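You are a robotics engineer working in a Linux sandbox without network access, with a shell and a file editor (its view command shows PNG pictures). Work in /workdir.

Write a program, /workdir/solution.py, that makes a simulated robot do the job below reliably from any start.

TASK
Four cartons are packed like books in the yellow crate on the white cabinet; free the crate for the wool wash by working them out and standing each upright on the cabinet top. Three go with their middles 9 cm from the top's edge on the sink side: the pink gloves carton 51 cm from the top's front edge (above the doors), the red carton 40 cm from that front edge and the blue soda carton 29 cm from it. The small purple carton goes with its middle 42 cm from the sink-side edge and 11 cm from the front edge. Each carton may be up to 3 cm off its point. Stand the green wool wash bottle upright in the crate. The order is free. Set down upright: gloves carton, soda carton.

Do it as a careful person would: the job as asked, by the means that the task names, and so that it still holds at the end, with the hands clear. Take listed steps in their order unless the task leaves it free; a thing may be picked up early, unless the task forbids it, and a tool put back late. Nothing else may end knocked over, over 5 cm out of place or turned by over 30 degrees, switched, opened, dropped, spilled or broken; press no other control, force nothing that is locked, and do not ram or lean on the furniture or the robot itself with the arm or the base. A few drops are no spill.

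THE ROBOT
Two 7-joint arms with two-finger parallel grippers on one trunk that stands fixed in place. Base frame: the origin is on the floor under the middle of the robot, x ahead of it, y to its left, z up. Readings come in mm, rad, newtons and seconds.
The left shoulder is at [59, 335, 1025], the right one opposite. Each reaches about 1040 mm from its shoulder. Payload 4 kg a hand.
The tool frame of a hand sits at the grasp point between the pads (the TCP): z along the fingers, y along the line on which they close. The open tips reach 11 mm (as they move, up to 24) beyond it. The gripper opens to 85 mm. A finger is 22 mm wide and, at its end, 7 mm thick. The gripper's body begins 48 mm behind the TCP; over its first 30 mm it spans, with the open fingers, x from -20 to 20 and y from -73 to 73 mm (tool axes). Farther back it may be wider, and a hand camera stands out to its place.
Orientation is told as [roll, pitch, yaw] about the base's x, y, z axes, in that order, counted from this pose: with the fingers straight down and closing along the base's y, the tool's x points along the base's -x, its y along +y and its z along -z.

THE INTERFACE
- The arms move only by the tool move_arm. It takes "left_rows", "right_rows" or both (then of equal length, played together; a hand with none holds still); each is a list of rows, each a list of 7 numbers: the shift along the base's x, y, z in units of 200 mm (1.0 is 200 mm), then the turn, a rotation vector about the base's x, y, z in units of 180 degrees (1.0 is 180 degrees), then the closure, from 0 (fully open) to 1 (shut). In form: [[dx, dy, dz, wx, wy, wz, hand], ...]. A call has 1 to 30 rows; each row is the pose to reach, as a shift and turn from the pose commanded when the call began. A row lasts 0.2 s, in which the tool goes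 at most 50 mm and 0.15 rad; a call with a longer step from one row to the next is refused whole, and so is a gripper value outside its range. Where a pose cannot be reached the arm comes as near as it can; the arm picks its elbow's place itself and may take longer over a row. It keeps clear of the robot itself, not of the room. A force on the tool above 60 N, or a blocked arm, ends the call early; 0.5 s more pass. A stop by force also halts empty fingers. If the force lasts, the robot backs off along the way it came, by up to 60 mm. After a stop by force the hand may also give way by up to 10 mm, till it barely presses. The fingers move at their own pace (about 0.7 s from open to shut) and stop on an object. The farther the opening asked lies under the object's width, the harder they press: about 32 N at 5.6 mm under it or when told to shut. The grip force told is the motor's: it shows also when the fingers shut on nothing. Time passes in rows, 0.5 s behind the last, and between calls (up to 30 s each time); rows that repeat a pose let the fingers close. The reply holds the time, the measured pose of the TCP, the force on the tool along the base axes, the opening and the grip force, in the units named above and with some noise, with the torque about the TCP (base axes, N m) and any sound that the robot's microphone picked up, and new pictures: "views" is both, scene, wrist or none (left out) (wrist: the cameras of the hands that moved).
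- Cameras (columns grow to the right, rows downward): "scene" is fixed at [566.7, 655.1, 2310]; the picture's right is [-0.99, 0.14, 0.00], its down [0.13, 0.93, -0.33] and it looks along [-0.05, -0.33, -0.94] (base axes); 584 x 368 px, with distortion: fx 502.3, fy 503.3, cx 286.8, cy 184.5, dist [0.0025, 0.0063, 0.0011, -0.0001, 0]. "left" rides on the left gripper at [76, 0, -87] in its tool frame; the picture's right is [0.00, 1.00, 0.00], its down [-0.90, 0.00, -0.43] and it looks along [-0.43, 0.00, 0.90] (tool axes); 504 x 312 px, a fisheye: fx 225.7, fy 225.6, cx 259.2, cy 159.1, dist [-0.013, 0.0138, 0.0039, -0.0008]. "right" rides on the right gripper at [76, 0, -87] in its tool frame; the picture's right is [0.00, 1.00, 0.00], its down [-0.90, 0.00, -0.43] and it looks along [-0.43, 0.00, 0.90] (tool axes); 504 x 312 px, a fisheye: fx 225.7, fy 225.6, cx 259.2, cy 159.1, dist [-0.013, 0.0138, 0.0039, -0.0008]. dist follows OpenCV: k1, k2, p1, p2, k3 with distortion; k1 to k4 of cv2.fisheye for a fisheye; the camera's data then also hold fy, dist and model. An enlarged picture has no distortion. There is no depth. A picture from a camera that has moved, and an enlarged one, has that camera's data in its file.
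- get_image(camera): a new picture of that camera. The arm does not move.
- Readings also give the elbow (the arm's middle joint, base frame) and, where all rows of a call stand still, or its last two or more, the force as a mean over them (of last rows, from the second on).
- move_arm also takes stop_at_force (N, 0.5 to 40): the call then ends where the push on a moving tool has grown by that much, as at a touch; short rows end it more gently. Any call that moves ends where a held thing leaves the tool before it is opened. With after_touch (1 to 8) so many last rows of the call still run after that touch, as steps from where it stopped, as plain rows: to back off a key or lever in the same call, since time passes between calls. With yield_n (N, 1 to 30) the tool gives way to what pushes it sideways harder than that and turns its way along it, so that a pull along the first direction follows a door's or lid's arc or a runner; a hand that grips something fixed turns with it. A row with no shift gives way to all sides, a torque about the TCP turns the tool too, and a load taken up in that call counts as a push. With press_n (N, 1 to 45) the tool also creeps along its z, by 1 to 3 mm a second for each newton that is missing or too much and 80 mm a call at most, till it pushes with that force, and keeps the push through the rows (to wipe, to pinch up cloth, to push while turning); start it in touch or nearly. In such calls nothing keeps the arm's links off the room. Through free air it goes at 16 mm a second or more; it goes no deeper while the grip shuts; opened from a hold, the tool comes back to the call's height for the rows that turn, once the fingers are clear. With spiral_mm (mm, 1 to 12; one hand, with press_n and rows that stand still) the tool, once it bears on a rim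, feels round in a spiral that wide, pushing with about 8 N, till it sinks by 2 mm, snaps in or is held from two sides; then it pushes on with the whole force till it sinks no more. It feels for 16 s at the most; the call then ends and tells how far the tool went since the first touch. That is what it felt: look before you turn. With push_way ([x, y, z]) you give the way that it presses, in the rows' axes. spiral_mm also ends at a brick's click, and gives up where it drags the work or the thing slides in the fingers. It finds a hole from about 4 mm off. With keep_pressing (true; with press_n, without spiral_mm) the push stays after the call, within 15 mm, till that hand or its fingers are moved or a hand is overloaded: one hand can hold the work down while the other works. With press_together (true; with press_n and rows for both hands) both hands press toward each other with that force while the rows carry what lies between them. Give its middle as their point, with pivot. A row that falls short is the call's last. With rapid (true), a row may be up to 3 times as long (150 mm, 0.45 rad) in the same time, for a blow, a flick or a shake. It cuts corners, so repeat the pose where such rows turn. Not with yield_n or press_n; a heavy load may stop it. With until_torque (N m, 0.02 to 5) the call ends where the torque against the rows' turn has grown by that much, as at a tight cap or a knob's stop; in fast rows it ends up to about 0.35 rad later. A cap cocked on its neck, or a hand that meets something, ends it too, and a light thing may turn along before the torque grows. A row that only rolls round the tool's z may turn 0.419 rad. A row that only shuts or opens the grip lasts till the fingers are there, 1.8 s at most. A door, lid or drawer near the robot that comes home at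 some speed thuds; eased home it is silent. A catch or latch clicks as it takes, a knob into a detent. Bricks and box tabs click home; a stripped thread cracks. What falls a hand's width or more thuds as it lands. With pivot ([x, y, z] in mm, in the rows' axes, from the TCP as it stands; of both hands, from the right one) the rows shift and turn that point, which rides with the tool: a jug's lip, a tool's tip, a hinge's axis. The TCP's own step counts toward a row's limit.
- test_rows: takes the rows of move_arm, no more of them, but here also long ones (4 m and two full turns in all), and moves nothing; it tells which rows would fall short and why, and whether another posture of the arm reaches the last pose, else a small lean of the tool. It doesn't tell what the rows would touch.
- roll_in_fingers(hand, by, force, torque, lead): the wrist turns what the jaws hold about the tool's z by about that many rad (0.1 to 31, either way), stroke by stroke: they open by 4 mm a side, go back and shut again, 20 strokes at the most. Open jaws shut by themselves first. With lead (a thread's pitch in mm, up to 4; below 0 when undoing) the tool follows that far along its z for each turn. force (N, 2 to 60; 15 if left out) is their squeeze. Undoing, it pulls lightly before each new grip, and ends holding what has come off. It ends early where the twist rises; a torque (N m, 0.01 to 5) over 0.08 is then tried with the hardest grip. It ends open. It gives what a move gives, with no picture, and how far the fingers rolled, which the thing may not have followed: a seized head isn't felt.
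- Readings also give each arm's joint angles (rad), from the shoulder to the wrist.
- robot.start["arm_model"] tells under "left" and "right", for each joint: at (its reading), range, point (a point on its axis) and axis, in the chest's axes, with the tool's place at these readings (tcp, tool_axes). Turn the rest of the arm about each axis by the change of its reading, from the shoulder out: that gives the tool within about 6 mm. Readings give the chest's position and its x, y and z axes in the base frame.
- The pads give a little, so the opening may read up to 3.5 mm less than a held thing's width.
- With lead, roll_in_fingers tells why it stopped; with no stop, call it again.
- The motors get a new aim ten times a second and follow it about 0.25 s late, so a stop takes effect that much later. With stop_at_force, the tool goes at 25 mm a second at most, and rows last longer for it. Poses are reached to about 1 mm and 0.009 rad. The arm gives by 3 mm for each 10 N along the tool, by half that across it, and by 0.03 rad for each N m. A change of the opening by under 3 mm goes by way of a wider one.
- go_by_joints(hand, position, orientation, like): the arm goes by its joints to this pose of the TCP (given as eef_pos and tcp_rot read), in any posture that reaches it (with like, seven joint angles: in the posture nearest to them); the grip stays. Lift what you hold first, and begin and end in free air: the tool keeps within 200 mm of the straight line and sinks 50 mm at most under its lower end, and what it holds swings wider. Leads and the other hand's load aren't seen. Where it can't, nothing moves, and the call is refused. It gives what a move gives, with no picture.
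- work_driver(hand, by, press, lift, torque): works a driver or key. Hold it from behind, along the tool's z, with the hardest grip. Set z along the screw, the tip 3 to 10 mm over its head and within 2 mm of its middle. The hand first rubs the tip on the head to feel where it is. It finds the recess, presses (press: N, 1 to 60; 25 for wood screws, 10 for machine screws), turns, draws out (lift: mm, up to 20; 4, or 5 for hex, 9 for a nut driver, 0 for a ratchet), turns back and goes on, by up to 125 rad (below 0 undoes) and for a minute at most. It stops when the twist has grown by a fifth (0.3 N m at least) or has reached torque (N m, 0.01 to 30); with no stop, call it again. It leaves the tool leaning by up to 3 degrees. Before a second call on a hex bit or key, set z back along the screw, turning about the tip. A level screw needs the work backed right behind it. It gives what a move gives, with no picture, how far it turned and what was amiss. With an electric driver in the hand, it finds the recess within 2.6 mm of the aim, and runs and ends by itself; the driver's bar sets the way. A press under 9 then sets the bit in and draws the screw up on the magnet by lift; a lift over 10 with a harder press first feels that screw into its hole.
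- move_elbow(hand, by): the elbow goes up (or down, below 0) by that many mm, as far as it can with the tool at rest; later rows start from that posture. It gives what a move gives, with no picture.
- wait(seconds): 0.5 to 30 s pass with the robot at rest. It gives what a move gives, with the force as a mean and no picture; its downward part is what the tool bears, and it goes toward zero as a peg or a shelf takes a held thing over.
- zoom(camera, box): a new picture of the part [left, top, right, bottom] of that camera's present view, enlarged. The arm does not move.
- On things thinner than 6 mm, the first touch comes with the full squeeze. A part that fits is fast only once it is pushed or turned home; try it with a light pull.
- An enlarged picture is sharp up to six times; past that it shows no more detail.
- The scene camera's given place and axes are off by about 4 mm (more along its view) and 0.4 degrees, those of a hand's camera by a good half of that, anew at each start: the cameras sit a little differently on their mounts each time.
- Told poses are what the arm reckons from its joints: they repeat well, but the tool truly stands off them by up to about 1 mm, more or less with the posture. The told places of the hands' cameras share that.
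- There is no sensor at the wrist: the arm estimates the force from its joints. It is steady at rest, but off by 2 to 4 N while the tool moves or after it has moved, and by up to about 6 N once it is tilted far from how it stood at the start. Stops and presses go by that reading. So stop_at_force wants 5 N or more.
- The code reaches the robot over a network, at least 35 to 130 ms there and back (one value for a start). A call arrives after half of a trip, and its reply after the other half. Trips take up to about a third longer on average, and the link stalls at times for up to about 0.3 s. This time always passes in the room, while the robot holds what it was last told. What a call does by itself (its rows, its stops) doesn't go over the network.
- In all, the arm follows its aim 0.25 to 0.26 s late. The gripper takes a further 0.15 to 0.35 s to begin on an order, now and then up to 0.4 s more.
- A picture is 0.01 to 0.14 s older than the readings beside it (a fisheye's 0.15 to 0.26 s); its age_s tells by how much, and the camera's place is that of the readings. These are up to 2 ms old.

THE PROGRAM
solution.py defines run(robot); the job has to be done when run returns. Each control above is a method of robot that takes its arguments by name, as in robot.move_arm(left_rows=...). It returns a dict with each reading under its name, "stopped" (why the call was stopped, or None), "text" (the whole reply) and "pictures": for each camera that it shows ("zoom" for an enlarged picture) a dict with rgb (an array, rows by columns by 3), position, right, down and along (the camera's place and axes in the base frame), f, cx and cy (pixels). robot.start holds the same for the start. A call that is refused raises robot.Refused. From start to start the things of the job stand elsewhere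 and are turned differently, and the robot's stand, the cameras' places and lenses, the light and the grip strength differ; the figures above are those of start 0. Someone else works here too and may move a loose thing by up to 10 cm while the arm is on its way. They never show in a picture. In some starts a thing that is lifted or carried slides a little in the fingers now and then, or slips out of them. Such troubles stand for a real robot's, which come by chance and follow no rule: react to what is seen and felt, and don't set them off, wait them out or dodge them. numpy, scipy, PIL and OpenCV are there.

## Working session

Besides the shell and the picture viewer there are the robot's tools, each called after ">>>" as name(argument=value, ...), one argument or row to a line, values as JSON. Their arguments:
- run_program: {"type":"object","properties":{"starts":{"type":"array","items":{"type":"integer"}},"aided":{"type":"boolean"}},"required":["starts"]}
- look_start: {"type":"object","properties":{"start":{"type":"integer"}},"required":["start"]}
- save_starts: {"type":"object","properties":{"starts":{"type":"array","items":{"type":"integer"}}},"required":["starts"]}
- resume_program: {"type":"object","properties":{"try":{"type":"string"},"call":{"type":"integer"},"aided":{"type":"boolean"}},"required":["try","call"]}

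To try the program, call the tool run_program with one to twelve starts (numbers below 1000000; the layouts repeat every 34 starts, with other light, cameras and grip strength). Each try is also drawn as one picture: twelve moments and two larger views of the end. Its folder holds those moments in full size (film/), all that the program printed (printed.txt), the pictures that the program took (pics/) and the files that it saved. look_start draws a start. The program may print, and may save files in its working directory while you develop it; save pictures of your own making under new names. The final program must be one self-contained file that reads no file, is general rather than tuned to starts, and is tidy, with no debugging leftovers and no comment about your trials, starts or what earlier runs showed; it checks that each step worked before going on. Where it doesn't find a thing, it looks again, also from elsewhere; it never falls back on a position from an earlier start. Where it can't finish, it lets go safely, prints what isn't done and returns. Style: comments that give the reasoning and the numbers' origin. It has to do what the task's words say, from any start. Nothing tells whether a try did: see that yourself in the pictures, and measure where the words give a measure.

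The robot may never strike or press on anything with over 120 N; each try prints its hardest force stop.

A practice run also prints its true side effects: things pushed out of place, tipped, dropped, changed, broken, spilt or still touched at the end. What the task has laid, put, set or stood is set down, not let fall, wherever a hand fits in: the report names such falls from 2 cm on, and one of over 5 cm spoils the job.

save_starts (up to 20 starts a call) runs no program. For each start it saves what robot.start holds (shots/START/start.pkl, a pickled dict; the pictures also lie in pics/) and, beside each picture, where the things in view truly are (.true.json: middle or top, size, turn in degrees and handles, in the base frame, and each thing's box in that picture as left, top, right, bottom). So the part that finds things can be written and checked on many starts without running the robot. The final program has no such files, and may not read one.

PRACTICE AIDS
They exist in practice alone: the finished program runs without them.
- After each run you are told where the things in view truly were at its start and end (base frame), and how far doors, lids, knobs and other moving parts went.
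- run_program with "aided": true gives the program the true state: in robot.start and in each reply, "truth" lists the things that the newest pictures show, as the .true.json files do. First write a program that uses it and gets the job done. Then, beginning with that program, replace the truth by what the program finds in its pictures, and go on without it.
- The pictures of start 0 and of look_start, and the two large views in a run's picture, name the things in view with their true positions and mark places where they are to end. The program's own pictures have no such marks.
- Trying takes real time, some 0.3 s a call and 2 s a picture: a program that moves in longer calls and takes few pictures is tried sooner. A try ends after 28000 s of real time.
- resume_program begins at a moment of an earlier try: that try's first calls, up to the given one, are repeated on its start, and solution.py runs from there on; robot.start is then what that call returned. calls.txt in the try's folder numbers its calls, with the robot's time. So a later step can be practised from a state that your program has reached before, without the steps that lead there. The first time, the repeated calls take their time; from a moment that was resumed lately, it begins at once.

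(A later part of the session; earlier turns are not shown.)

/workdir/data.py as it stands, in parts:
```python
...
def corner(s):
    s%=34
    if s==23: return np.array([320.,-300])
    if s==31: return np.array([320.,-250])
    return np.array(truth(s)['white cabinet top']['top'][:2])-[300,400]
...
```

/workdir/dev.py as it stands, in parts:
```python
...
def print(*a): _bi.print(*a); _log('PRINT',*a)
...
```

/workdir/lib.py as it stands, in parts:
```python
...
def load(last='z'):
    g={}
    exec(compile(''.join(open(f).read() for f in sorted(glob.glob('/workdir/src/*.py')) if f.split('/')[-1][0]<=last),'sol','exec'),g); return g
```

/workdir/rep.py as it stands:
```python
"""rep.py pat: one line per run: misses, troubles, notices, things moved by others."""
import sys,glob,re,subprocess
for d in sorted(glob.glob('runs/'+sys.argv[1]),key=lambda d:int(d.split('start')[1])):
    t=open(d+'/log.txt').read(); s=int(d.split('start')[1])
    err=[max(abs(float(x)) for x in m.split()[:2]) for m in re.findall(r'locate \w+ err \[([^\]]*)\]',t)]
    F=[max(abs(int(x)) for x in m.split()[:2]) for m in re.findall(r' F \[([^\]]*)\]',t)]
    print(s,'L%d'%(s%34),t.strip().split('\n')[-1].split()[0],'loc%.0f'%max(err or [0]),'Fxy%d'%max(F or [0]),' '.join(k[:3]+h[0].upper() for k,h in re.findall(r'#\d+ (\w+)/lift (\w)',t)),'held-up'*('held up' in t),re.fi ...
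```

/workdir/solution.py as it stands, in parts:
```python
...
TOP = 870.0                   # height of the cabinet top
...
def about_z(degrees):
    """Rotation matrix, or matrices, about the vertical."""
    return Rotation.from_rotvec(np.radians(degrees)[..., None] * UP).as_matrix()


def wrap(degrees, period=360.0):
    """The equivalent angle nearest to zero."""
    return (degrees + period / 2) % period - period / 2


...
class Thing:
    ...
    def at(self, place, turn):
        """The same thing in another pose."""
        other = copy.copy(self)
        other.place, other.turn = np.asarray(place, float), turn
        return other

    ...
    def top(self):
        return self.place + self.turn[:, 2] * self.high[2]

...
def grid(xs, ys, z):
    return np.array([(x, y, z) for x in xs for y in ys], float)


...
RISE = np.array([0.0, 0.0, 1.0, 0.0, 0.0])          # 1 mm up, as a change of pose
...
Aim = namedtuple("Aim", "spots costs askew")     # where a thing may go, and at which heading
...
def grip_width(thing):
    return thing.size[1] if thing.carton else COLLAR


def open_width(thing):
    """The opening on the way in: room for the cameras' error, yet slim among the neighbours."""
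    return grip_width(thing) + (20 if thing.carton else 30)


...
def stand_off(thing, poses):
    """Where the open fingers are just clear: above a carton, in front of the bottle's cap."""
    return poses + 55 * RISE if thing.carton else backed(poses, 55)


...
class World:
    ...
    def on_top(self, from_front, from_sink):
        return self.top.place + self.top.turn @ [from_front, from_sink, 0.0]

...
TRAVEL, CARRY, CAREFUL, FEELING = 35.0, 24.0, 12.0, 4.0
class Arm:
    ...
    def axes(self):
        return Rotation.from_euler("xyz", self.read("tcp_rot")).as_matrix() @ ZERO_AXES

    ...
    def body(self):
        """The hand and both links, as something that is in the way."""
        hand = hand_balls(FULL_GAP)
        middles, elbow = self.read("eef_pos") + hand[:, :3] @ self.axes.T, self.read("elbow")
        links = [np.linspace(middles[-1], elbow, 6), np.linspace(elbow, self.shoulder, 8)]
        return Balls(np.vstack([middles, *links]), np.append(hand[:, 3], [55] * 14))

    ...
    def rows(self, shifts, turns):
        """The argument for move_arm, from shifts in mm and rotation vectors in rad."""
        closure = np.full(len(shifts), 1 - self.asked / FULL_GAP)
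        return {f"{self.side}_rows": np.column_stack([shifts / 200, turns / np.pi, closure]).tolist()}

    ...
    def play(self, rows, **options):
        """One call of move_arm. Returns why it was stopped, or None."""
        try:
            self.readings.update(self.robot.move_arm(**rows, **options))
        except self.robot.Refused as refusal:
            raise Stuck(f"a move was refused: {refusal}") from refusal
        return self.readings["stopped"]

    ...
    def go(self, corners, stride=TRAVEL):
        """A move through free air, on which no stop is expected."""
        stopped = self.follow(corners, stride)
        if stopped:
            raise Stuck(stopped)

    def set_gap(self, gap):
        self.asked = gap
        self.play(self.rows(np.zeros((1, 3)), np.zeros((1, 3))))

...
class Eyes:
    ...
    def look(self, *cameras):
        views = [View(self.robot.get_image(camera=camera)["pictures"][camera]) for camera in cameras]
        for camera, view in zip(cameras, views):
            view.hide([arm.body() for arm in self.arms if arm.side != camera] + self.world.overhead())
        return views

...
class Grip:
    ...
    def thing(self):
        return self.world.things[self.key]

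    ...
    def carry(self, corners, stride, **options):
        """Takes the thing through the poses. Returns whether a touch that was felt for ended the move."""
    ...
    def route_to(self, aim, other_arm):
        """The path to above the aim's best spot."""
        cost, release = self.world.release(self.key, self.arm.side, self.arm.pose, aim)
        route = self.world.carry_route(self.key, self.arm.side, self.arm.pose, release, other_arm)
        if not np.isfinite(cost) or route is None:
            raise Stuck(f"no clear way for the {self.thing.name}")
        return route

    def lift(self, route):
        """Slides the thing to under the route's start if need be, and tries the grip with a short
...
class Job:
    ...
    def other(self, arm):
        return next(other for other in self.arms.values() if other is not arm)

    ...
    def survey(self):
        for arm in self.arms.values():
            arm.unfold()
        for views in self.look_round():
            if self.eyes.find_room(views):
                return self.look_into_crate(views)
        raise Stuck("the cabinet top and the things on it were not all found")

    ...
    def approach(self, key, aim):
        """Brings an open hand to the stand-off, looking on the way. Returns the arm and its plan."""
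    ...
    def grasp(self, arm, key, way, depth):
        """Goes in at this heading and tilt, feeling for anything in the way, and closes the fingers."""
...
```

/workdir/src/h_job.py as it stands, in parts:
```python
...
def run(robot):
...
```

>>> run_program(
  starts=[175,188,190,194,196,197,200,201,203,177,186,198],
  aided=true,
)

```text
start 175: the program ran to its end; ended at 236 s after 155 calls; force stops 0; side effects: none; picture: runs/016_start175/film.png
truly, at the start (base frame, mm): gloves box middle [490.0, -20.0, 964.0], turned 0.0 degrees; white cabinet top top [670.0, 150.0, 870.0], turned -90.0 degrees; colour catcher box middle [490.0, 24.0, 949.0], turned 0.0 degrees; washing soda box middle [490.0, 76.0, 959.0], turned 0.0 degrees; moth sachet box middle [490.0, -64.0, 944.0], turned 0.0 degrees; wool wash bottle middle [758.0, -18.0, 993.0], turned -107.0 degrees; can crate middle [490.0, -9.0, 915.0], turned -90.0 degrees; ammonia bottle cap middle [682.0, 126.0, 1179.0], turned -49.0 degrees; wool wash bottle cap middle [757.0, -23.0, 1128.0], turned -107.0 degrees; ammonia bottle middle [682.0, 126.0, 1028.0], turned -49.0 degrees; bleach jug cap middle [757.0, 225.0, 1227.0], turned -35.0 degrees
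truly, at the end (base frame, mm): gloves box middle [879.0, -164.0, 960.0], turned 12.0 degrees; white cabinet top top [670.0, 150.0, 870.0], turned -90.0 degrees; colour catcher box middle [776.0, -163.0, 945.0], turned 64.0 degrees; washing soda box middle [658.0, -165.0, 955.0], turned 66.0 degrees; moth sachet box middle [478.0, 175.0, 940.0], turned -11.0 degrees; wool wash bottle middle [495.0, 0.0, 997.0], turned -93.0 degrees; wool wash bottle cap middle [494.0, -4.0, 1132.0], turned -93.0 degrees; ammonia bottle cap middle [682.0, 126.0, 1179.0], turned -49.0 degrees
truly, parts that move: hot tap turns from 0 (shut) to 120 (open) degrees: 0 at the start, 0 to 0 on the way, 0 at the end; gas cock turns from 90 (shut) to 0 (open) degrees: -0 at the start, -0 to -0 on the way, -0 at the end; cold tap turns from 0 (shut) to 120 (open) degrees: 0 at the start, 0 to 0 on the way, 0 at the end; washer wall switch turns from -7 (shut) to 7 (open) degrees: 7 at the start, 7 to 7 on the way, 7 at the end
Done: the cartons stand at their points and the wool wash in the crate.

start 188: the program ran to its end; ended at 268 s after 166 calls; force stops 0; side effects: none; picture: runs/016_start188/film.png
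truly, at the start (base frame, mm): gloves box middle [490.0, -73.0, 964.0], turned 0.0 degrees; white cabinet top top [670.0, 100.0, 870.0], turned -90.0 degrees; colour catcher box middle [490.0, -29.0, 949.0], turned 0.0 degrees; washing soda box middle [490.0, 23.0, 959.0], turned 0.0 degrees; moth sachet box middle [490.0, -117.0, 944.0], turned 0.0 degrees; wool wash bottle middle [839.0, -96.0, 993.0], turned 25.0 degrees; ammonia bottle cap middle [682.0, 73.0, 1179.0], turned -49.0 degrees; ammonia bottle middle [682.0, 73.0, 1028.0], turned -49.0 degrees; can crate middle [490.0, -62.0, 915.0], turned -90.0 degrees; bleach jug middle [758.0, 171.0, 1053.0], turned -35.0 degrees; bleach jug cap middle [757.0, 172.0, 1227.0], turned -35.0 degrees; wool wash bottle cap middle [844.0, -94.0, 1128.0], turned 25.0 degrees
truly, at the end (base frame, mm): gloves box middle [872.0, -208.0, 960.0], turned 18.0 degrees; white cabinet top top [670.0, 100.0, 870.0], turned -90.0 degrees; colour catcher box middle [766.0, -218.0, 945.0], turned 70.0 degrees; washing soda box middle [658.0, -210.0, 955.0], turned 62.0 degrees; moth sachet box middle [476.0, 127.0, 940.0], turned 18.0 degrees; wool wash bottle middle [488.0, -65.0, 997.0], turned 22.0 degrees; can crate top [490.0, -62.0, 874.0], turned -90.0 degrees
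truly, parts that move: hot tap turns from 0 (shut) to 120 (open) degrees: 0 at the start, 0 to 0 on the way, 0 at the end; gas cock turns from 90 (shut) to 0 (open) degrees: -0 at the start, -0 to -0 on the way, -0 at the end; washer wall switch turns from -7 (shut) to 7 (open) degrees: 7 at the start, 7 to 7 on the way, 7 at the end; cold tap turns from 0 (shut) to 120 (open) degrees: 0 at the start, 0 to 0 on the way, 0 at the end
Trouble: the pink gloves carton slipped out of the fingers.
Trouble: the wool wash bottle slipped out of the fingers.
Done: the cartons stand at their points and the wool wash in the crate.

start 190: the program ran to its end; ended at 259 s after 170 calls; force stops 0; side effects: none; picture: runs/016_start190/film.png
truly, at the start (base frame, mm): gloves box middle [490.0, -114.0, 964.0], turned 0.0 degrees; white cabinet top top [670.0, 100.0, 870.0], turned -90.0 degrees; colour catcher box middle [490.0, -70.0, 949.0], turned 0.0 degrees; washing soda box middle [514.0, -10.0, 959.0], turned 0.0 degrees; moth sachet box middle [490.0, -158.0, 944.0], turned 0.0 degrees; wool wash bottle middle [849.0, -90.0, 993.0], turned 1.0 degrees; ammonia bottle cap middle [682.0, 32.0, 1179.0], turned -49.0 degrees; can crate middle [490.0, -103.0, 915.0], turned -90.0 degrees; ammonia bottle middle [682.0, 32.0, 1028.0], turned -49.0 degrees; bleach jug cap middle [757.0, 131.0, 1227.0], turned -35.0 degrees; bleach jug middle [758.0, 130.0, 1053.0], turned -35.0 degrees
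truly, at the end (base frame, mm): gloves box middle [878.0, -207.0, 960.0], turned 9.0 degrees; white cabinet top top [670.0, 100.0, 870.0], turned -90.0 degrees; colour catcher box middle [768.0, -205.0, 945.0], turned 70.0 degrees; washing soda box middle [658.0, -208.0, 955.0], turned 72.0 degrees; moth sachet box middle [478.0, 123.0, 940.0], turned 48.0 degrees; wool wash bottle middle [490.0, -96.0, 997.0], turned -14.0 degrees
truly, parts that move: hot tap turns from 0 (shut) to 120 (open) degrees: 0 at the start, 0 to 0 on the way, 0 at the end; gas cock turns from 90 (shut) to 0 (open) degrees: -0 at the start, -0 to -0 on the way, -0 at the end; washer wall switch turns from -7 (shut) to 7 (open) degrees: 7 at the start, 7 to 7 on the way, 7 at the end; cold tap turns from 0 (shut) to 120 (open) degrees: 0 at the start, 0 to 0 on the way, 0 at the end
Trouble: the wool wash bottle slipped out of the fingers.
Done: the cartons stand at their points and the wool wash in the crate.

start 194: the program ran to its end; ended at 232 s after 153 calls; force stops 0; side effects: none; picture: runs/016_start194/film.png
truly, at the start (base frame, mm): gloves box middle [440.0, -53.0, 964.0], turned 0.0 degrees; white cabinet top top [620.0, 150.0, 870.0], turned -90.0 degrees; colour catcher box middle [440.0, -9.0, 949.0], turned 0.0 degrees; washing soda box middle [440.0, 43.0, 959.0], turned 0.0 degrees; moth sachet box middle [440.0, -97.0, 944.0], turned 0.0 degrees; wool wash bottle middle [802.0, -56.0, 993.0], turned -58.0 degrees; ammonia bottle cap middle [632.0, 93.0, 1179.0], turned -49.0 degrees; ammonia bottle middle [632.0, 93.0, 1028.0], turned -49.0 degrees; can crate middle [440.0, -42.0, 915.0], turned -90.0 degrees; bleach jug middle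 [708.0, 191.0, 1053.0], turned -35.0 degrees; wool wash bottle cap middle [804.0, -60.0, 1128.0], turned -58.0 degrees
truly, at the end (base frame, mm): gloves box middle [824.0, -168.0, 960.0], turned 32.0 degrees; white cabinet top top [620.0, 150.0, 870.0], turned -90.0 degrees; colour catcher box middle [715.0, -169.0, 945.0], turned 65.0 degrees; washing soda box middle [606.0, -163.0, 955.0], turned 68.0 degrees; moth sachet box middle [427.0, 168.0, 940.0], turned 54.0 degrees; wool wash bottle middle [438.0, -33.0, 997.0], turned -40.0 degrees; can crate top [440.0, -42.0, 874.0], turned -90.0 degrees; bleach jug cap middle [707.0, 192.0, 1227.0], turned -35.0 degrees; ammonia bottle cap middle [632.0, 93.0, 1179.0], turned -49.0 degrees
truly, parts that move: hot tap turns from 0 (shut) to 120 (open) degrees: 0 at the start, 0 to 0 on the way, 0 at the end; gas cock turns from 90 (shut) to 0 (open) degrees: -0 at the start, -0 to -0 on the way, -0 at the end; cold tap turns from 0 (shut) to 120 (open) degrees: 0 at the start, 0 to 0 on the way, 0 at the end; washer wall switch turns from -7 (shut) to 7 (open) degrees: 7 at the start, 7 to 7 on the way, 7 at the end
Done: the cartons stand at their points and the wool wash in the crate.

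start 196: the program ran to its end; ended at 231 s after 153 calls; force stops 0; side effects: none; picture: runs/016_start196/film.png
truly, at the start (base frame, mm): gloves box middle [490.0, -53.0, 964.0], turned 0.0 degrees; white cabinet top top [670.0, 150.0, 870.0], turned -90.0 degrees; colour catcher box middle [490.0, -9.0, 949.0], turned 0.0 degrees; washing soda box middle [490.0, 43.0, 959.0], turned 0.0 degrees; moth sachet box middle [490.0, -97.0, 944.0], turned 0.0 degrees; wool wash bottle middle [866.0, 15.0, 993.0], turned -10.0 degrees; ammonia bottle cap middle [682.0, 93.0, 1179.0], turned -49.0 degrees; ammonia bottle middle [682.0, 93.0, 1028.0], turned -49.0 degrees; can crate middle [490.0, -42.0, 915.0], turned -90.0 degrees; bleach jug middle [758.0, 191.0, 1053.0], turned -35.0 degrees; bleach jug cap middle [757.0, 192.0, 1227.0], turned -35.0 degrees
truly, at the end (base frame, mm): gloves box middle [880.0, -158.0, 960.0], turned 12.0 degrees; white cabinet top top [670.0, 150.0, 870.0], turned -90.0 degrees; colour catcher box middle [776.0, -160.0, 945.0], turned 64.0 degrees; washing soda box middle [660.0, -160.0, 955.0], turned 67.0 degrees; moth sachet box middle [480.0, 171.0, 940.0], turned 50.0 degrees; wool wash bottle middle [489.0, -40.0, 997.0], turned 4.0 degrees
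truly, parts that move: hot tap turns from 0 (shut) to 120 (open) degrees: 0 at the start, 0 to 0 on the way, 0 at the end; gas cock turns from 90 (shut) to 0 (open) degrees: -0 at the start, -0 to -0 on the way, -0 at the end; washer wall switch turns from -7 (shut) to 7 (open) degrees: 7 at the start, 7 to 7 on the way, 7 at the end; cold tap turns from 0 (shut) to 120 (open) degrees: 0 at the start, 0 to 0 on the way, 0 at the end
Done: the cartons stand at their points and the wool wash in the crate.

start 197: the program ran to its end; ended at 224 s after 146 calls; force stops 0; side effects: none; picture: runs/016_start197/film.png
truly, at the start (base frame, mm): gloves box middle [440.0, -47.0, 964.0], turned 0.0 degrees; white cabinet top top [620.0, 150.0, 870.0], turned -90.0 degrees; colour catcher box middle [440.0, -3.0, 949.0], turned 0.0 degrees; washing soda box middle [440.0, 49.0, 959.0], turned 0.0 degrees; moth sachet box middle [440.0, -91.0, 944.0], turned 0.0 degrees; wool wash bottle middle [854.0, -66.0, 993.0], turned 24.0 degrees; ammonia bottle cap middle [632.0, 99.0, 1179.0], turned -49.0 degrees; ammonia bottle middle [632.0, 99.0, 1028.0], turned -49.0 degrees; can crate middle [440.0, -36.0, 915.0], turned -90.0 degrees; bleach jug middle [708.0, 197.0, 1053.0], turned -35.0 degrees; bleach jug cap middle [707.0, 198.0, 1227.0], turned -35.0 degrees
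truly, at the end (base frame, mm): gloves box middle [824.0, -164.0, 960.0], turned 13.0 degrees; white cabinet top top [620.0, 150.0, 870.0], turned -90.0 degrees; colour catcher box middle [719.0, -155.0, 945.0], turned 65.0 degrees; washing soda box middle [602.0, -156.0, 955.0], turned 68.0 degrees; moth sachet box middle [422.0, 174.0, 940.0], turned 54.0 degrees; wool wash bottle middle [439.0, -42.0, 997.0], turned 47.0 degrees; bleach jug cap middle [707.0, 198.0, 1227.0], turned -35.0 degrees; ammonia bottle cap middle [632.0, 99.0, 1179.0], turned -49.0 degrees
truly, parts that move: hot tap turns from 0 (shut) to 120 (open) degrees: 0 at the start, 0 to 0 on the way, 0 at the end; gas cock turns from 90 (shut) to 0 (open) degrees: -0 at the start, -0 to -0 on the way, -0 at the end; cold tap turns from 0 (shut) to 120 (open) degrees: 0 at the start, 0 to 0 on the way, 0 at the end; washer wall switch turns from -7 (shut) to 7 (open) degrees: 7 at the start, 7 to 7 on the way, 7 at the end
Done: the cartons stand at their points and the wool wash in the crate.

start 200: the program ran to its end; ended at 266 s after 178 calls; force stops 0; side effects: none; picture: runs/016_start200/film.png
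truly, at the start (base frame, mm): gloves box middle [440.0, -5.0, 964.0], turned 0.0 degrees; white cabinet top top [620.0, 150.0, 870.0], turned -90.0 degrees; colour catcher box middle [440.0, 39.0, 949.0], turned 0.0 degrees; washing soda box middle [399.0, 104.0, 959.0], turned 0.0 degrees; moth sachet box middle [440.0, -49.0, 944.0], turned 0.0 degrees; wool wash bottle middle [832.0, -62.0, 993.0], turned 157.0 degrees; ammonia bottle cap middle [632.0, 141.0, 1179.0], turned -49.0 degrees; ammonia bottle middle [632.0, 141.0, 1028.0], turned -49.0 degrees; can crate middle [439.0, 6.0, 915.0], turned -90.0 degrees; bleach jug cap middle [707.0, 240.0, 1227.0], turned -35.0 degrees; bleach jug middle [708.0, 239.0, 1053.0], turned -35.0 degrees; wool wash bottle cap middle [827.0, -61.0, 1128.0], turned 157.0 degrees
truly, at the end (base frame, mm): gloves box middle [823.0, -169.0, 960.0], turned 13.0 degrees; white cabinet top top [620.0, 150.0, 870.0], turned -90.0 degrees; colour catcher box middle [715.0, -168.0, 945.0], turned 65.0 degrees; washing soda box middle [606.0, -160.0, 955.0], turned 68.0 degrees; moth sachet box middle [427.0, 178.0, 940.0], turned -4.0 degrees; wool wash bottle middle [443.0, 1.0, 997.0], turned 141.0 degrees; ammonia bottle cap middle [632.0, 141.0, 1179.0], turned -49.0 degrees; bleach jug cap middle [707.0, 240.0, 1227.0], turned -35.0 degrees; wool wash bottle cap middle [440.0, 4.0, 1132.0], turned 141.0 degrees
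truly, parts that move: hot tap turns from 0 (shut) to 120 (open) degrees: 0 at the start, 0 to 0 on the way, 0 at the end; gas cock turns from 90 (shut) to 0 (open) degrees: -0 at the start, -0 to -0 on the way, -0 at the end; cold tap turns from 0 (shut) to 120 (open) degrees: 0 at the start, 0 to 0 on the way, 0 at the end; washer wall switch turns from -7 (shut) to 7 (open) degrees: 7 at the start, 7 to 7 on the way, 7 at the end
Trouble: the purple carton has slid in the fingers.
Done: the cartons stand at their points and the wool wash in the crate.

start 201: the program ran to its end; ended at 234 s after 153 calls; force stops 0; side effects: none; picture: runs/016_start201/film.png
truly, at the start (base frame, mm): gloves box middle [392.0, -91.0, 964.0], turned 0.0 degrees; white cabinet top top [620.0, 150.0, 870.0], turned -90.0 degrees; colour catcher box middle [392.0, -47.0, 949.0], turned 0.0 degrees; washing soda box middle [386.0, 14.0, 959.0], turned 0.0 degrees; moth sachet box middle [392.0, -135.0, 944.0], turned 0.0 degrees; wool wash bottle middle [859.0, -16.0, 993.0], turned -107.0 degrees; ammonia bottle cap middle [584.0, 55.0, 1179.0], turned -49.0 degrees; ammonia bottle middle [584.0, 55.0, 1028.0], turned -49.0 degrees; can crate middle [392.0, -80.0, 915.0], turned -90.0 degrees; bleach jug cap middle [659.0, 154.0, 1227.0], turned -35.0 degrees; bleach jug middle [660.0, 153.0, 1053.0], turned -35.0 degrees
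truly, at the end (base frame, mm): gloves box middle [828.0, -159.0, 960.0], turned 12.0 degrees; colour catcher box middle [718.0, -168.0, 945.0], turned 65.0 degrees; washing soda box middle [607.0, -160.0, 955.0], turned 68.0 degrees; moth sachet box middle [427.0, 170.0, 940.0], turned 55.0 degrees; wool wash bottle middle [392.0, -74.0, 997.0], turned -110.0 degrees; bleach jug cap middle [659.0, 154.0, 1227.0], turned -35.0 degrees; wool wash bottle cap middle [391.0, -78.0, 1132.0], turned -110.0 degrees; ammonia bottle cap middle [584.0, 55.0, 1179.0], turned -49.0 degrees
truly, parts that move: hot tap turns from 0 (shut) to 120 (open) degrees: 0 at the start, 0 to 0 on the way, 0 at the end; gas cock turns from 90 (shut) to 0 (open) degrees: -0 at the start, -0 to -0 on the way, -0 at the end; washer wall switch turns from -7 (shut) to 7 (open) degrees: 7 at the start, 7 to 7 on the way, 7 at the end; cold tap turns from 0 (shut) to 120 (open) degrees: 0 at the start, 0 to 0 on the way, 0 at the end
Done: the cartons stand at their points and the wool wash in the crate.

start 203: the program ran to its end; ended at 246 s after 154 calls; force stops 0; side effects: none; picture: runs/016_start203/film.png
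truly, at the start (base frame, mm): gloves box middle [440.0, -152.0, 964.0], turned 0.0 degrees; white cabinet top top [620.0, 50.0, 870.0], turned -90.0 degrees; colour catcher box middle [440.0, -108.0, 949.0], turned 0.0 degrees; washing soda box middle [440.0, -56.0, 959.0], turned 0.0 degrees; moth sachet box middle [440.0, -196.0, 944.0], turned 0.0 degrees; wool wash bottle middle [896.0, 2.0, 993.0], turned 88.0 degrees; ammonia bottle cap middle [632.0, -6.0, 1179.0], turned -49.0 degrees; ammonia bottle middle [632.0, -6.0, 1028.0], turned -49.0 degrees; bleach jug middle [708.0, 92.0, 1053.0], turned -35.0 degrees; bleach jug cap middle [707.0, 93.0, 1227.0], turned -35.0 degrees; can crate middle [440.0, -141.0, 915.0], turned -90.0 degrees; wool wash bottle cap middle [896.0, 7.0, 1128.0], turned 88.0 degrees
truly, at the end (base frame, mm): gloves box middle [827.0, -258.0, 960.0], turned 6.0 degrees; white cabinet top top [620.0, 50.0, 870.0], turned -90.0 degrees; colour catcher box middle [718.0, -266.0, 945.0], turned 67.0 degrees; washing soda box middle [608.0, -260.0, 955.0], turned 68.0 degrees; moth sachet box middle [427.0, 71.0, 940.0], turned 48.0 degrees; wool wash bottle middle [437.0, -142.0, 997.0], turned 74.0 degrees
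truly, parts that move: hot tap turns from 0 (shut) to 120 (open) degrees: 0 at the start, 0 to 0 on the way, 0 at the end; gas cock turns from 90 (shut) to 0 (open) degrees: -0 at the start, -0 to -0 on the way, -0 at the end; washer wall switch turns from -7 (shut) to 7 (open) degrees: 7 at the start, 7 to 7 on the way, 7 at the end; cold tap turns from 0 (shut) to 120 (open) degrees: 0 at the start, 0 to 0 on the way, 0 at the end
Done: the cartons stand at their points and the wool wash in the crate.

start 177: the program ran to its end; ended at 241 s after 154 calls; force stops 0; side effects: none; picture: runs/016_start177/film.png
truly, at the start (base frame, mm): gloves box middle [457.0, -41.0, 964.0], turned 0.0 degrees; white cabinet top top [670.0, 200.0, 870.0], turned -90.0 degrees; colour catcher box middle [457.0, 3.0, 949.0], turned 0.0 degrees; washing soda box middle [457.0, 55.0, 959.0], turned 0.0 degrees; moth sachet box middle [457.0, -85.0, 944.0], turned 0.0 degrees; wool wash bottle middle [945.0, 109.0, 993.0], turned -141.0 degrees; ammonia bottle cap middle [649.0, 105.0, 1179.0], turned -49.0 degrees; ammonia bottle middle [649.0, 105.0, 1028.0], turned -49.0 degrees; can crate middle [457.0, -30.0, 915.0], turned -90.0 degrees; bleach jug middle [725.0, 203.0, 1053.0], turned -35.0 degrees; bleach jug cap middle [724.0, 204.0, 1227.0], turned -35.0 degrees
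truly, at the end (base frame, mm): gloves box middle [880.0, -108.0, 960.0], turned 15.0 degrees; colour catcher box middle [780.0, -109.0, 945.0], turned 67.0 degrees; washing soda box middle [662.0, -109.0, 955.0], turned 61.0 degrees; moth sachet box middle [482.0, 221.0, 940.0], turned 53.0 degrees; wool wash bottle middle [460.0, -23.0, 997.0], turned 179.0 degrees; can crate top [457.0, -29.0, 874.0], turned -90.0 degrees; wool wash bottle cap middle [456.0, -23.0, 1132.0], turned 179.0 degrees
truly, parts that move: hot tap turns from 0 (shut) to 120 (open) degrees: 0 at the start, 0 to 0 on the way, 0 at the end; gas cock turns from 90 (shut) to 0 (open) degrees: -0 at the start, -0 to -0 on the way, -0 at the end; washer wall switch turns from -7 (shut) to 7 (open) degrees: 7 at the start, 7 to 7 on the way, 7 at the end; cold tap turns from 0 (shut) to 120 (open) degrees: 0 at the start, 0 to 0 on the way, 0 at the end
Done: the cartons stand at their points and the wool wash in the crate.

start 186: the program ran to its end; ended at 247 s after 154 calls; force stops 0; side effects: none; picture: runs/016_start186/film.png
truly, at the start (base frame, mm): gloves box middle [452.0, -91.0, 964.0], turned 0.0 degrees; white cabinet top top [670.0, 150.0, 870.0], turned -90.0 degrees; colour catcher box middle [452.0, -47.0, 949.0], turned 0.0 degrees; washing soda box middle [452.0, 5.0, 959.0], turned 0.0 degrees; moth sachet box middle [452.0, -135.0, 944.0], turned 0.0 degrees; wool wash bottle middle [910.0, 95.0, 993.0], turned 126.0 degrees; ammonia bottle cap middle [644.0, 55.0, 1179.0], turned -49.0 degrees; ammonia bottle middle [644.0, 55.0, 1028.0], turned -49.0 degrees; can crate middle [452.0, -80.0, 915.0], turned -90.0 degrees; bleach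 jug cap middle [719.0, 154.0, 1227.0], turned -35.0 degrees; bleach jug middle [720.0, 153.0, 1053.0], turned -35.0 degrees
truly, at the end (base frame, mm): gloves box middle [877.0, -157.0, 960.0], turned 12.0 degrees; colour catcher box middle [776.0, -159.0, 945.0], turned 63.0 degrees; washing soda box middle [661.0, -159.0, 955.0], turned 66.0 degrees; moth sachet box middle [479.0, 173.0, 940.0], turned 50.0 degrees; wool wash bottle middle [461.0, -72.0, 997.0], turned 142.0 degrees; can crate top [452.0, -80.0, 874.0], turned -90.0 degrees; wool wash bottle cap middle [457.0, -69.0, 1132.0], turned 142.0 degrees
truly, parts that move: hot tap turns from 0 (shut) to 120 (open) degrees: 0 at the start, 0 to 0 on the way, 0 at the end; gas cock turns from 90 (shut) to 0 (open) degrees: -0 at the start, -0 to -0 on the way, -0 at the end; washer wall switch turns from -7 (shut) to 7 (open) degrees: 7 at the start, 7 to 7 on the way, 7 at the end; cold tap turns from 0 (shut) to 120 (open) degrees: 0 at the start, 0 to 0 on the way, 0 at the end
Done: the cartons stand at their points and the wool wash in the crate.

start 198: the program ran to its end; ended at 243 s after 155 calls; force stops 0; side effects: none; picture: runs/016_start198/film.png
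truly, at the start (base frame, mm): gloves box middle [440.0, -5.0, 964.0], turned 0.0 degrees; white cabinet top top [620.0, 150.0, 870.0], turned -90.0 degrees; colour catcher box middle [440.0, 39.0, 949.0], turned 0.0 degrees; washing soda box middle [440.0, 91.0, 959.0], turned 0.0 degrees; moth sachet box middle [440.0, -49.0, 944.0], turned 0.0 degrees; wool wash bottle middle [696.0, -33.0, 993.0], turned -6.0 degrees; ammonia bottle cap middle [632.0, 141.0, 1179.0], turned -49.0 degrees; ammonia bottle middle [632.0, 141.0, 1028.0], turned -49.0 degrees; can crate middle [440.0, 6.0, 915.0], turned -90.0 degrees; bleach jug middle [708.0, 239.0, 1053.0], turned -35.0 degrees; bleach jug cap middle [707.0, 240.0, 1227.0], turned -35.0 degrees; wool wash bottle cap middle [701.0, -34.0, 1128.0], turned -6.0 degrees
truly, at the end (base frame, mm): gloves box middle [828.0, -158.0, 960.0], turned 13.0 degrees; white cabinet top top [620.0, 150.0, 870.0], turned -90.0 degrees; colour catcher box middle [725.0, -160.0, 945.0], turned 65.0 degrees; washing soda box middle [610.0, -161.0, 955.0], turned 68.0 degrees; moth sachet box middle [427.0, 178.0, 940.0], turned -3.0 degrees; wool wash bottle middle [441.0, 7.0, 997.0], turned 14.0 degrees; ammonia bottle cap middle [632.0, 141.0, 1179.0], turned -49.0 degrees; bleach jug cap middle [707.0, 240.0, 1227.0], turned -35.0 degrees; wool wash bottle cap middle [446.0, 8.0, 1132.0], turned 14.0 degrees
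truly, parts that move: gas cock turns from 90 (shut) to 0 (open) degrees: -0 at the start, -0 to -0 on the way, -0 at the end; hot tap turns from 0 (shut) to 120 (open) degrees: 0 at the start, 0 to 0 on the way, 0 at the end; washer wall switch turns from -7 (shut) to 7 (open) degrees: 7 at the start, 7 to 7 on the way, 7 at the end; cold tap turns from 0 (shut) to 120 (open) degrees: 0 at the start, 0 to 0 on the way, 0 at the end
Done: the cartons stand at their points and the wool wash in the crate.
```

```bash
cd /workdir; ls runs/016_start188; python3 rep.py '016*'; cat > t_miss.py <<'E'
"""true misses at the end of aided runs"""
import sys; from data import *
G={'pink':(510,90),'red':(400,90),'blue':(290,90),'purple':(110,420)}; A=[]
for d in sorted(glob.glob('runs/'+sys.argv[1])):
    X=list(run(d)); T=X[-1]['T']; c=corner(X[0]['start']); m=[np.linalg.norm(np.array(T[k]['centre'][:2])-c-G[k]) for k in G]; A.append(m)
    print(X[0]['start'],np.round(m).astype(int),'tilt',[int(T[k]['tilt']) for k in (*G,'bottle')],'bottle-crate',np.round(np.subtract(T['bottle']['centre'],T['crate']['centre'])[:2]))
print(np.max(A,0))
E
python3 t_miss.py '01[56]*'; grep -B4 -A6 "slipped" runs/016_start188/log.txt | grep -v STUCK | cut -c1-170 | head -60
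```

```text
calls.txt
film
film.png
log.pkl
log.txt
pics
printed.txt
solution.py
175 L5 235.3 loc4 Fxy3 pinR bluR redR purL botR  [] 
177 L7 240.4 loc6 Fxy5 pinR bluR redR purR botL  [] 
186 L16 246.2 loc10 Fxy6 pinR bluR redR purR botR  [] 
188 L18 267.1 loc3 Fxy4 pinR bluR redR purR botR botR  [] 
190 L20 258.5 loc5 Fxy3 pinR bluR redR purR botR botR  [] 
194 L24 231.9 loc5 Fxy3 pinR bluR redR purR botR  [] 
196 L26 231.1 loc2 Fxy4 pinR bluR redR purR botR  [] 
197 L27 223.4 loc4 Fxy3 pinR bluR redR purR botR  [] 
198 L28 242.3 loc3 Fxy5 pinR bluR redR purL botR  [] 
200 L30 266.2 loc2 Fxy4 pinR bluR redR purL purL botL  [] 
201 L31 234.0 loc2 Fxy3 pinR bluR redR purR botR  [] 
203 L33 245.1 loc4 Fxy3 pinR bluR redR purR botR  [] 
137 [5 6 3 4] tilt [0, 0, 0, 0, 0] bottle-crate [ 1. -1.]
139 [4 2 4 4] tilt [0, 0, 0, 0, 0] bottle-crate [2. 1.]
140 [9 7 3 3] tilt [0, 0, 0, 0, 0] bottle-crate [-8. -1.]
142 [5 4 1 4] tilt [0, 0, 0, 0, 0] bottle-crate [-3.  2.]
144 [5 9 7 4] tilt [0, 0, 0, 0, 0] bottle-crate [ 4. -3.]
148 [5 8 5 5] tilt [0, 0, 0, 0, 0] bottle-crate [-4.  3.]
150 [ 6  4  9 10] tilt [0, 0, 0, 0, 0] bottle-crate [ 0. -2.]
151 [4 1 5 4] tilt [0, 0, 0, 0, 0] bottle-crate [ 1. -6.]
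153 [4 5 4 5] tilt [0, 0, 0, 0, 0] bottle-crate [-3. -3.]
155 [2 6 1 7] tilt [0, 0, 0, 0, 0] bottle-crate [4. 0.]
158 [8 9 8 8] tilt [0, 0, 0, 0, 0] bottle-crate [1. 1.]
159 [4 4 4 4] tilt [0, 0, 0, 0, 0] bottle-crate [0. 7.]
175 [4 7 5 5] tilt [0, 0, 0, 0, 0] bottle-crate [5. 9.]
177 [ 2 10  2  2] tilt [0, 0, 0, 0, 0] bottle-crate [3. 6.]
186 [4 6 1 3] tilt [0, 0, 0, 0, 0] bottle-crate [9. 8.]
188 [8 9 2 8] tilt [0, 0, 0, 0, 0] bottle-crate [-2. -3.]
190 [4 5 3 4] tilt [0, 0, 0, 0, 0] bottle-crate [0. 1.]
194 [10 10  5  4] tilt [0, 0, 0, 0, 0] bottle-crate [-2.  9.]
196 [2 6 0 1] tilt [0, 0, 0, 0, 0] bottle-crate [-1.  2.]
197 [7 5 9 9] tilt [0, 0, 0, 0, 0] bottle-crate [-1. -6.]
198 [3 5 1 9] tilt [0, 0, 0, 0, 0] bottle-crate [1. 1.]
200 [11  9  4  9] tilt [0, 0, 0, 0, 0] bottle-crate [ 4. -5.]
201 [2 8 3 3] tilt [0, 0, 0, 0, 0] bottle-crate [0. 6.]
203 [4 6 2 3] tilt [0, 0, 0, 0, 0] bottle-crate [-3. -4.]
[11.40175425 10.29563014  9.43398113 10.19803903]
 67.3 #34 pink/let_go r 1 [ 872 -210 1098] 18/40 F [ 0 -1 -1] g 54.1 0.0 q [ 0.1  0.8 -0.1  0.6 -0.1  1.   0.2]  
 69.1 #35 pink/let_go r 6 [ 871 -210 1152] 18/40 F [-1 -1 -2] g 54.1 0.1 q [ 0.1  0.9 -0.1  0.4 -0.1  1.2  0.2]  
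 70.6 #37 pink/let_go r 3 [ 848 -219 1185] 18/40 F [ 0 -2 -1] g 54.1 0.1 q [ 0.1  0.8 -0.1  0.4 -0.1  1.2  0.2]  
 70.6    locate pink err [2.  3.3 0. ] y0 lean 0/0 sup 1.00 den 0.00 miss 5
 70.6 PRINT Trouble: the pink gloves carton slipped out of the fingers.
 76.2 #39 blue/approach/choose/make_ready r 15 [ 499  -40 1300] 25/45 F [ 0 -2 -1] g 54.1 0.1 q [ 0.4  0.  -0.2  1.3  0.2  1.  -0.3]  
 77.9 #40 blue/approach/choose/make_ready r 0 [ 500  -40 1300] 25/45 F [-1 -1 -2] g 54.1 0.0 q [ 0.4  0.  -0.2  1.3  0.2  1.  -0.3]  
 77.9    plan right 20 [ 488.7   23.5 1050.1    0.8   20. ] d17 [ 656.5 -210.5 1046.1   61.6   20. ]
 81.0 #42 blue/approach r 6 [ 461   23 1201] 1/20 F [ 1 -2  1] g 74.8 0.0 q [ 0.7  0.4 -0.3  0.9  0.4  1.6 -0.9]  
 81.0    locate blue err [2.2 2.3 0. ] y0 lean 0/0 sup 0.99 den 0.00 miss 286
 83.5 #46 blue/approach r 6 [ 492   25 1104] -1/20 F [-1 -1  2] g 74.8 0.1 q [ 0.7  0.4 -0.3  1.2  0.4  1.3 -1. ]  
--
220.2 #135 bottle/let_go r 1 [ 772  -66 1200] 19/61 F [-1 -4  1] g 72.0 0.0 q [ 0.5  0.4  0.2  1.3 -0.1  0.3  0.1]  
222.0 #136 bottle/let_go r 6 [ 724  -80 1231] 19/61 F [-1 -2 -1] g 72.0 0.0 q [ 0.5  0.3  0.2  1.4 -0.1  0.4  0. ]  
223.9 #138 bottle/let_go r 5 [ 660 -103 1289] 19/61 F [-2 -2 -1] g 72.0 0.0 q [ 0.5  0.1  0.2  1.4 -0.   0.5 -0. ]  
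223.9    locate bottle err [0.6 2.2 0. ] y-5 lean 0/0 sup 0.90 den 0.01 
223.9 PRINT Trouble: the wool wash bottle slipped out of the fingers.
226.6 #140 bottle/approach/choose/make_ready r 6 [ 500  -40 1300] 25/45 F [ 0 -2  0] g 72.0 0.1 q [ 0.7  0.   0.1  1.3  0.2  1.  -0.3]  
227.5 #141 bottle/approach/choose/make_ready r 0 [ 500  -40 1300] 25/45 F [ 0 -2  1] g 72.0 0.1 q [ 0.7  0.   0.1  1.3  0.2  1.  -0.3]  
227.5    plan right 8 [ 835.8  -92.3 1118.2   32.3   60. ] d53 [ 488.2  -65.9 1122.2   32.    60. ]
231.8 #143 bottle/approach r 9 [ 737 -156 1205] 33/60 F [-3 -1  2] g 78.0 0.1 q [ 0.1  0.3  0.   1.4 -0.9  0.6  1.1]  
231.8    locate bottle err [-0.4  2.2  0. ] y3 lean 0/0 sup 0.87 den 0.03 
234.5 #147 bottle/approach r 5 [ 794 -116 1146] 32/60 F [-3 -3  0] g 78.0 0.0 q [ 0.1  0.5  0.   1.3 -1.   0.5  1.1]  
```

```bash
cd /workdir && for f in $(grep -l "the held thing left\|slipped out" runs/0*/log.txt); do echo $f; grep -B1 -h "the held thing left\|held thing le" $f | cut -c1-100; done; grep -c . /dev/null; grep -h "" runs/016_start188/calls.txt | sed -n 30,36p | cut -c1-300; python3 - <<'E'
import pickle
L=pickle.load(open('/workdir/runs/016_start188/log.pkl','rb'))
for t,r in L:
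    if r.get('stopped') and 'left the' in r['stopped']: print(r['text'][:900]); print()
E
```

```text
runs/006_start59/log.txt
    truth blue [440.0, 62.0, 959.0] 0.0 0 rel [   1.   -2. -136.] 
lift right t52.5 p [ 438.9   63.9 1094.2] err [  0.  -0. -34.] F [-0.2, -1.3, -1.8] gap 47.1 0.0 q [
--
chest axes: [[1.0, 0.0, 0.0001], [0.0, 1.0, 0.0001], [-0.0001, -0.0001, 1.0]]
stopped in row 1 (right hand): the held thing left the tool; the commanded pose is now the measured 
--
    truth bottle [771.0, -31.0, 1004.0] 146.0 1 rel [   7.   -1. -126.] 
lift right t147.1 p [ 763.8  -31.2 1168.4] err [-0. -0.  5.] F [-0.7, -0.7, 1.3] gap 0.0 35.6 q [ 0.
--
heard: thud
stopped in row 4 (right hand): the held thing left the tool; the commanded pose is now the measured 
runs/006_start63/log.txt
    truth blue [440.0, 42.0, 959.0] 0.0 0 rel [   1.   -1. -135.] 
lift right t50.2 p [ 439.2   42.9 1093.8] err [  1.   1. -35.] F [-0.6, 0.3, -0.7] gap 49.7 0.1 q [ 
--
head pan, tilt: [0.428, 0.787]
stopped in row 1 (right hand): the held thing left the tool; the commanded pose is now the measured 
--
    truth red [716.0, -156.0, 1123.0] 68.0 1 rel [  2.   3. -64.] 
lower right t98.0 p [ 719.5 -160.  1043.6] err [-0.  0.  8.] F [0.7, -1.6, 2.1] gap 36.7 0.9 q [ 0.1
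--
heard: thud
stopped in row 7 (right hand): the held thing left the tool; the commanded pose is now the measured 
runs/006_start93/log.txt
    truth blue [440.0, 64.0, 967.0] 0.0 0 rel [  1.  -0. -97.] 
lift right t49.4 p [ 438.6   64.6 1093.7] err [-0.  1.  0.] F [-0.2, 2.0, -0.4] gap 46.9 0.0 q [ 0.8
--
chest axes: [[1.0, 0.0, 0.0], [0.0, 1.0, 0.0], [0.0, 0.0, 1.0]]
stopped in row 2 (right hand): the held thing left the tool; the commanded pose is now the measured 
runs/006_start96/log.txt
    truth blue [438.0, -160.0, 1103.0] 0.0 2 rel [  -1.    0. -106.] 
carry right t58.2 p [ 539.6 -160.2 1215.2] err [-70.  -0.   7.] F [1.8, -0.3, 0.2] gap 46.8 0.1 q [ 
--
heard: thud
stopped in row 7 (right hand): the held thing left the tool; the commanded pose is now the measured 
runs/009_start59/log.txt
 84.6 #51 blue/deepen/grip r 1 [ 439   77 1027] 0/20 F [-3  0 -1] g 55.2 31.4 q [-1.6 -0.6 -2.1  1.4
 88.8 #53 blue r 5 [ 440   77 1068] 0/20 F [-2  0  0] g 46.8 0.5 q [-1.7 -0.6 -2.1  1.3 -0.3  1.3 -0
runs/012_start70/log.txt
236.2    slide 0.3 bottle err [-2.1  0.3 -0.5] y-11 lean 0/1
239.2 #150 bottle r 25 [ 672   10 1207] 15/61 F [-2  2  2] g 40.5 0.1 q [ 1.1  0.4  0.7  1.5  0.2  0
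runs/012_start93/log.txt
209.3 #133 bottle/grasp r 1 [ 760  -30 1119] 24/60 F [-2  1  2] g 48.8 29.7 q [ 0.4  0.5 -0.   1.5  
214.1 #135 bottle/lift r 4 [ 760  -30 1148] 24/60 F [-3  3  1] g 39.6 0.0 q [ 0.4  0.5 -0.   1.4  0.
runs/012_start96/log.txt
224.7    slide 0.4 bottle err [-3.8 -0.2  0.2] y16 lean 0/1
227.0 #139 bottle r 17 [ 611  -17 1252] 30/61 F [-2  1  2] g 39.7 0.0 q [ 0.7  0.1  0.2  1.6 -0.1  0
runs/014_start43/log.txt
208.0 #164  r 1 [ 766  -29 1139] 23/70 F [-1 -1 -3] g 34.7 30.5 q [ 0.3  0.5 -0.2  1.6 -0.4 -0.2  0.
210.6 #166  r 3 [ 764  -28 1174] 24/70 F [-2  0 -3] g 26.4 0.0 q [ 0.3  0.5 -0.1  1.5 -0.4 -0.1  0.5
runs/014_start70/log.txt
235.9 #212  r 3 [ 797   51 1170] 28/70 F [ -2   1 -10] g 34.8 34.9 q [ 0.4  0.6 -0.1  1.3  0.   0.1 
238.0 #214  r 4 [ 797   50 1222] 28/70 F [-2  0  0] g 26.1 0.1 q [ 0.4  0.6 -0.   1.2  0.   0.2  0. 
runs/014_start93/log.txt
142.7 #118  r 1 [ 758  -26 1139] 23/70 F [-4  4  2] g 35.3 30.0 q [ 0.4  0.5 -0.1  1.6 -0.1 -0.2  0.
144.9 #120  r 3 [ 759  -27 1169] 23/70 F [-2  3  3] g 25.7 0.0 q [ 0.4  0.5 -0.   1.5 -0.1 -0.1  0.1
--
177.2 #151  r 1 [ 766  -31 1139] 24/70 F [-3  4  3] g 35.3 29.0 q [ 0.3  0.5 -0.1  1.6 -0.1 -0.2  0.
179.6 #153  r 3 [ 767  -32 1169] 23/70 F [-4  3  2] g 25.7 0.1 q [ 0.3  0.5 -0.1  1.5 -0.1 -0.1  0.1
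runs/014_start96/log.txt
 74.4 #51  r 3 [ 697  -35 1148] 26/60 F [  0   2 -12] g 48.4 32.7 q [ 0.6  0.3  0.2  1.6 -0.6  0.2  
 76.9 #53  r 4 [ 698  -35 1199] 26/60 F [0 1 1] g 40.0 0.0 q [ 0.7  0.3  0.3  1.5 -0.5  0.3  0.4]  (
runs/015_start142/log.txt
126.0    slide 0.2 blue err [3.8 1.2 0.5] y0 lean 0/1
128.6 #80 blue r 29 [ 451   13 1200] 0/20 F [-3  0  1] g 49.6 0.0 q [ 0.8  0.3 -0.2  1.   0.3  1.6 -
runs/015_start148/log.txt
 56.3    slide 0.5 pink err [-0.2  0.5 -0.1] y0 lean 0/1
 64.1 #32 pink r 30 [ 763 -147 1103] 13/40 F [-1 -2  0] g 35.6 0.1 q [ 0.2  0.5 -0.1  1.2  0.1  0.7 
runs/015_start159/log.txt
233.4 #146 bottle/grasp r 1 [ 860  -13 1118] 11/60 F [ 1 -1 -2] g 48.8 18.3 q [ 0.4  0.8 -0.   1.   
239.3 #147 bottle/lift r 10 [ 828  -26 1159] 11/60 F [ 0  0 -2] g 40.2 0.0 q [ 0.4  0.6 -0.   1.1  0
runs/016_start188/log.txt
 63.8 #32 pink r 30 [ 843 -207 1101] 18/40 F [-1 -2  0] g 39.1 15.5 q [ 0.1  0.7 -0.1  0.8 -0.1  0.9
 65.8 #33 pink r 2 [ 872 -210 1098] 18/40 F [ 0 -1 -1] g 34.7 0.0 q [ 0.1  0.8 -0.1  0.6 -0.1  1.   
--
215.8    slide 0.0 bottle err [-0.1  0.2 -0.2] y-4 lean 0/0
218.2 #134 bottle r 25 [ 770  -64 1204] 19/61 F [-2 -2  1] g 40.0 0.0 q [ 0.5  0.4  0.2  1.3 -0.1  0
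runs/016_start190/log.txt
208.2 #137 bottle/grasp r 1 [ 845  -89 1120] 18/60 F [ 0 -1  2] g 48.8 18.8 q [ 0.3  0.6 -0.1  1.2  
212.3 #138 bottle/lift r 5 [ 845  -88 1158] 18/60 F [-1  0  0] g 40.0 0.1 q [ 0.2  0.6 -0.1  1.1  0.
0
30 56.8 s move_arm
31 56.9 s get_image
32 63.8 s move_arm
33 65.8 s move_arm
34 67.3 s move_arm
35 69.1 s move_arm
36 69.3 s get_image
clock: 65.8
left_eef_pos: [330.2, 329.8, 1300.4]
left_tcp_rot: [-0.003, 0.96, 2.705]
left_wrist_force: [-1.6, 0.3, -1.0]
left_torque: [-0.25, -0.06, 0.02]
left_finger_gap: 85.1
left_gripper_force: 0.0
left_joint angles: [0.164, -0.644, 0.374, 1.801, -0.34, 1.164, 0.674]
left_elbow: [-186.1, 376.9, 1363.0]
right_eef_pos: [871.5, -210.3, 1098.1]
right_tcp_rot: [0.001, 0.7, -2.822]
right_wrist_force: [0.3, -0.8, -1.0]
right_torque: [0.1, -0.13, 0.12]
right_finger_gap: 34.7
right_gripper_force: 0.0
right_joint angles: [0.054, 0.84, -0.119, 0.648, -0.059, 0.972, 0.232]
right_elbow: [372.0, -318.0, 1306.9]
right joints allow a turn about the tool's z of: [3.491, -2.967]
chest position: [0.0, -0.1, 1024.7]
chest axes: [[1.0, 0.0, 0.0], [0.0, 1.0, 0.0], [0.0, 0.0, 1.0]]
stopped in row 2 (right hand): the held thing left the tool; the commanded pose is now the measured one

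clock: 218.2
left_eef_pos: [329.9, 330.1, 1300.3]
left_tcp_rot: [-0.003, 0.96, 2.705]
left_wrist_force: [-1.0, -0.2, -0.7]
left_torque: [-0.01, -0.01, 0.01]
left_finger_gap: 85.1
left_gripper_force: 0.1
left_joint angles: [0.164, -0.644, 0.374, 1.801, -0.34, 1.164, 0.674]
left_elbow: [-186.0, 377.0, 1363.0]
right_eef_pos: [770.3, -64.2, 1203.8]
right_tcp_rot: [-0.011, 1.061, -2.817]
right_wrist_force: [-2.3, -2.2, 1.2]
right_torque: [0.17, -0.04, 0.28]
right_finger_gap: 40.0
right_gripper_force: 0.0
right_joint angles: [0.461, 0.436, 0.15, 1.3, -0.117, 0.349, 0.054]
right_elbow: [222.0, -254.9, 1405.8]
right joints allow a turn about the tool's z of: [3.84, -3.84]
chest position: [-0.1, -0.0, 1024.7]
chest axes: [[1.0, 0.0, 0.0001], [0.0, 1.0, -0.0001], [-0.0001, 0.0001, 1.0]]
stopped in row 9 (right hand): the held thing left the tool; the commanded pose is now the measured one
```

```bash
cd /workdir && ls exp
cat > exp/drop.py <<'E'

def _exp(robot):
    job=Job(robot); job.survey(); W=job.world
    key='pink' if W.top.place[0]>345 else 'bottle'
    aim=lambda: Aim(W.on_top(400,130)[None]+grid((-20,0,20),(-20,0,20),0),np.zeros(9),None)
    sign=1
    for stride,h in ((12,55),(24,55),(24,55),(12,100),(24,100),(24,100),(24,140),(35,60),(35,100)):
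        arm,plan=job.approach(key,aim()); grip=job.grasp(arm,key,plan.grasp[3:],plan.depth)
        route=grip.route_to(aim(),job.other(arm).body()); grip.lift(route); grip.carry(route,CARRY)
        way=arm.axes[:,1]*sign; sign=-sign
        grip.carry([arm.pose+(h-grip.height)*RISE],CARRY); grip.carry([arm.pose-np.append(way*stride*3.5,[0,0])],CARRY)
        hold=arm.pose; rows=arm.rows(np.arange(1,8)[:,None]*stride*way,np.zeros((7,3)))
        for r in rows[arm.side+'_rows'][1:]: r[6]=1-(grip_width(grip.thing)+4)/85
        arm.play(rows); arm.asked=grip_width(grip.thing)+4; arm.set_gap(open_width(grip.thing))
        arm.go([stand_off(grip.thing,arm.pose)],CAREFUL); job.eyes.look(arm.side,'scene',job.other(arm).side)
        t=_T[key]; p=np.array(t['centre'][:2]); _bi.print(key,'stride',stride,'h',h,'tilt',t['tilt'],'went',np.round((p-grip.thing.place[:2])@way[:2]),'of',7*stride,'yaw',round(wrap(t['yaw']-grip.thing.yaw,180)))
        if t['tilt']>20: return
        job.things[key]=job.things[key].at([*p,TOP],about_z(t['yaw']))
_run=_exp
E
cat src/*.py dev.py exp/drop.py > solution.py
```

```text
base.py
e1.py
e2.py
e3.py
e4.py
e5.py
e_bottle.py
```

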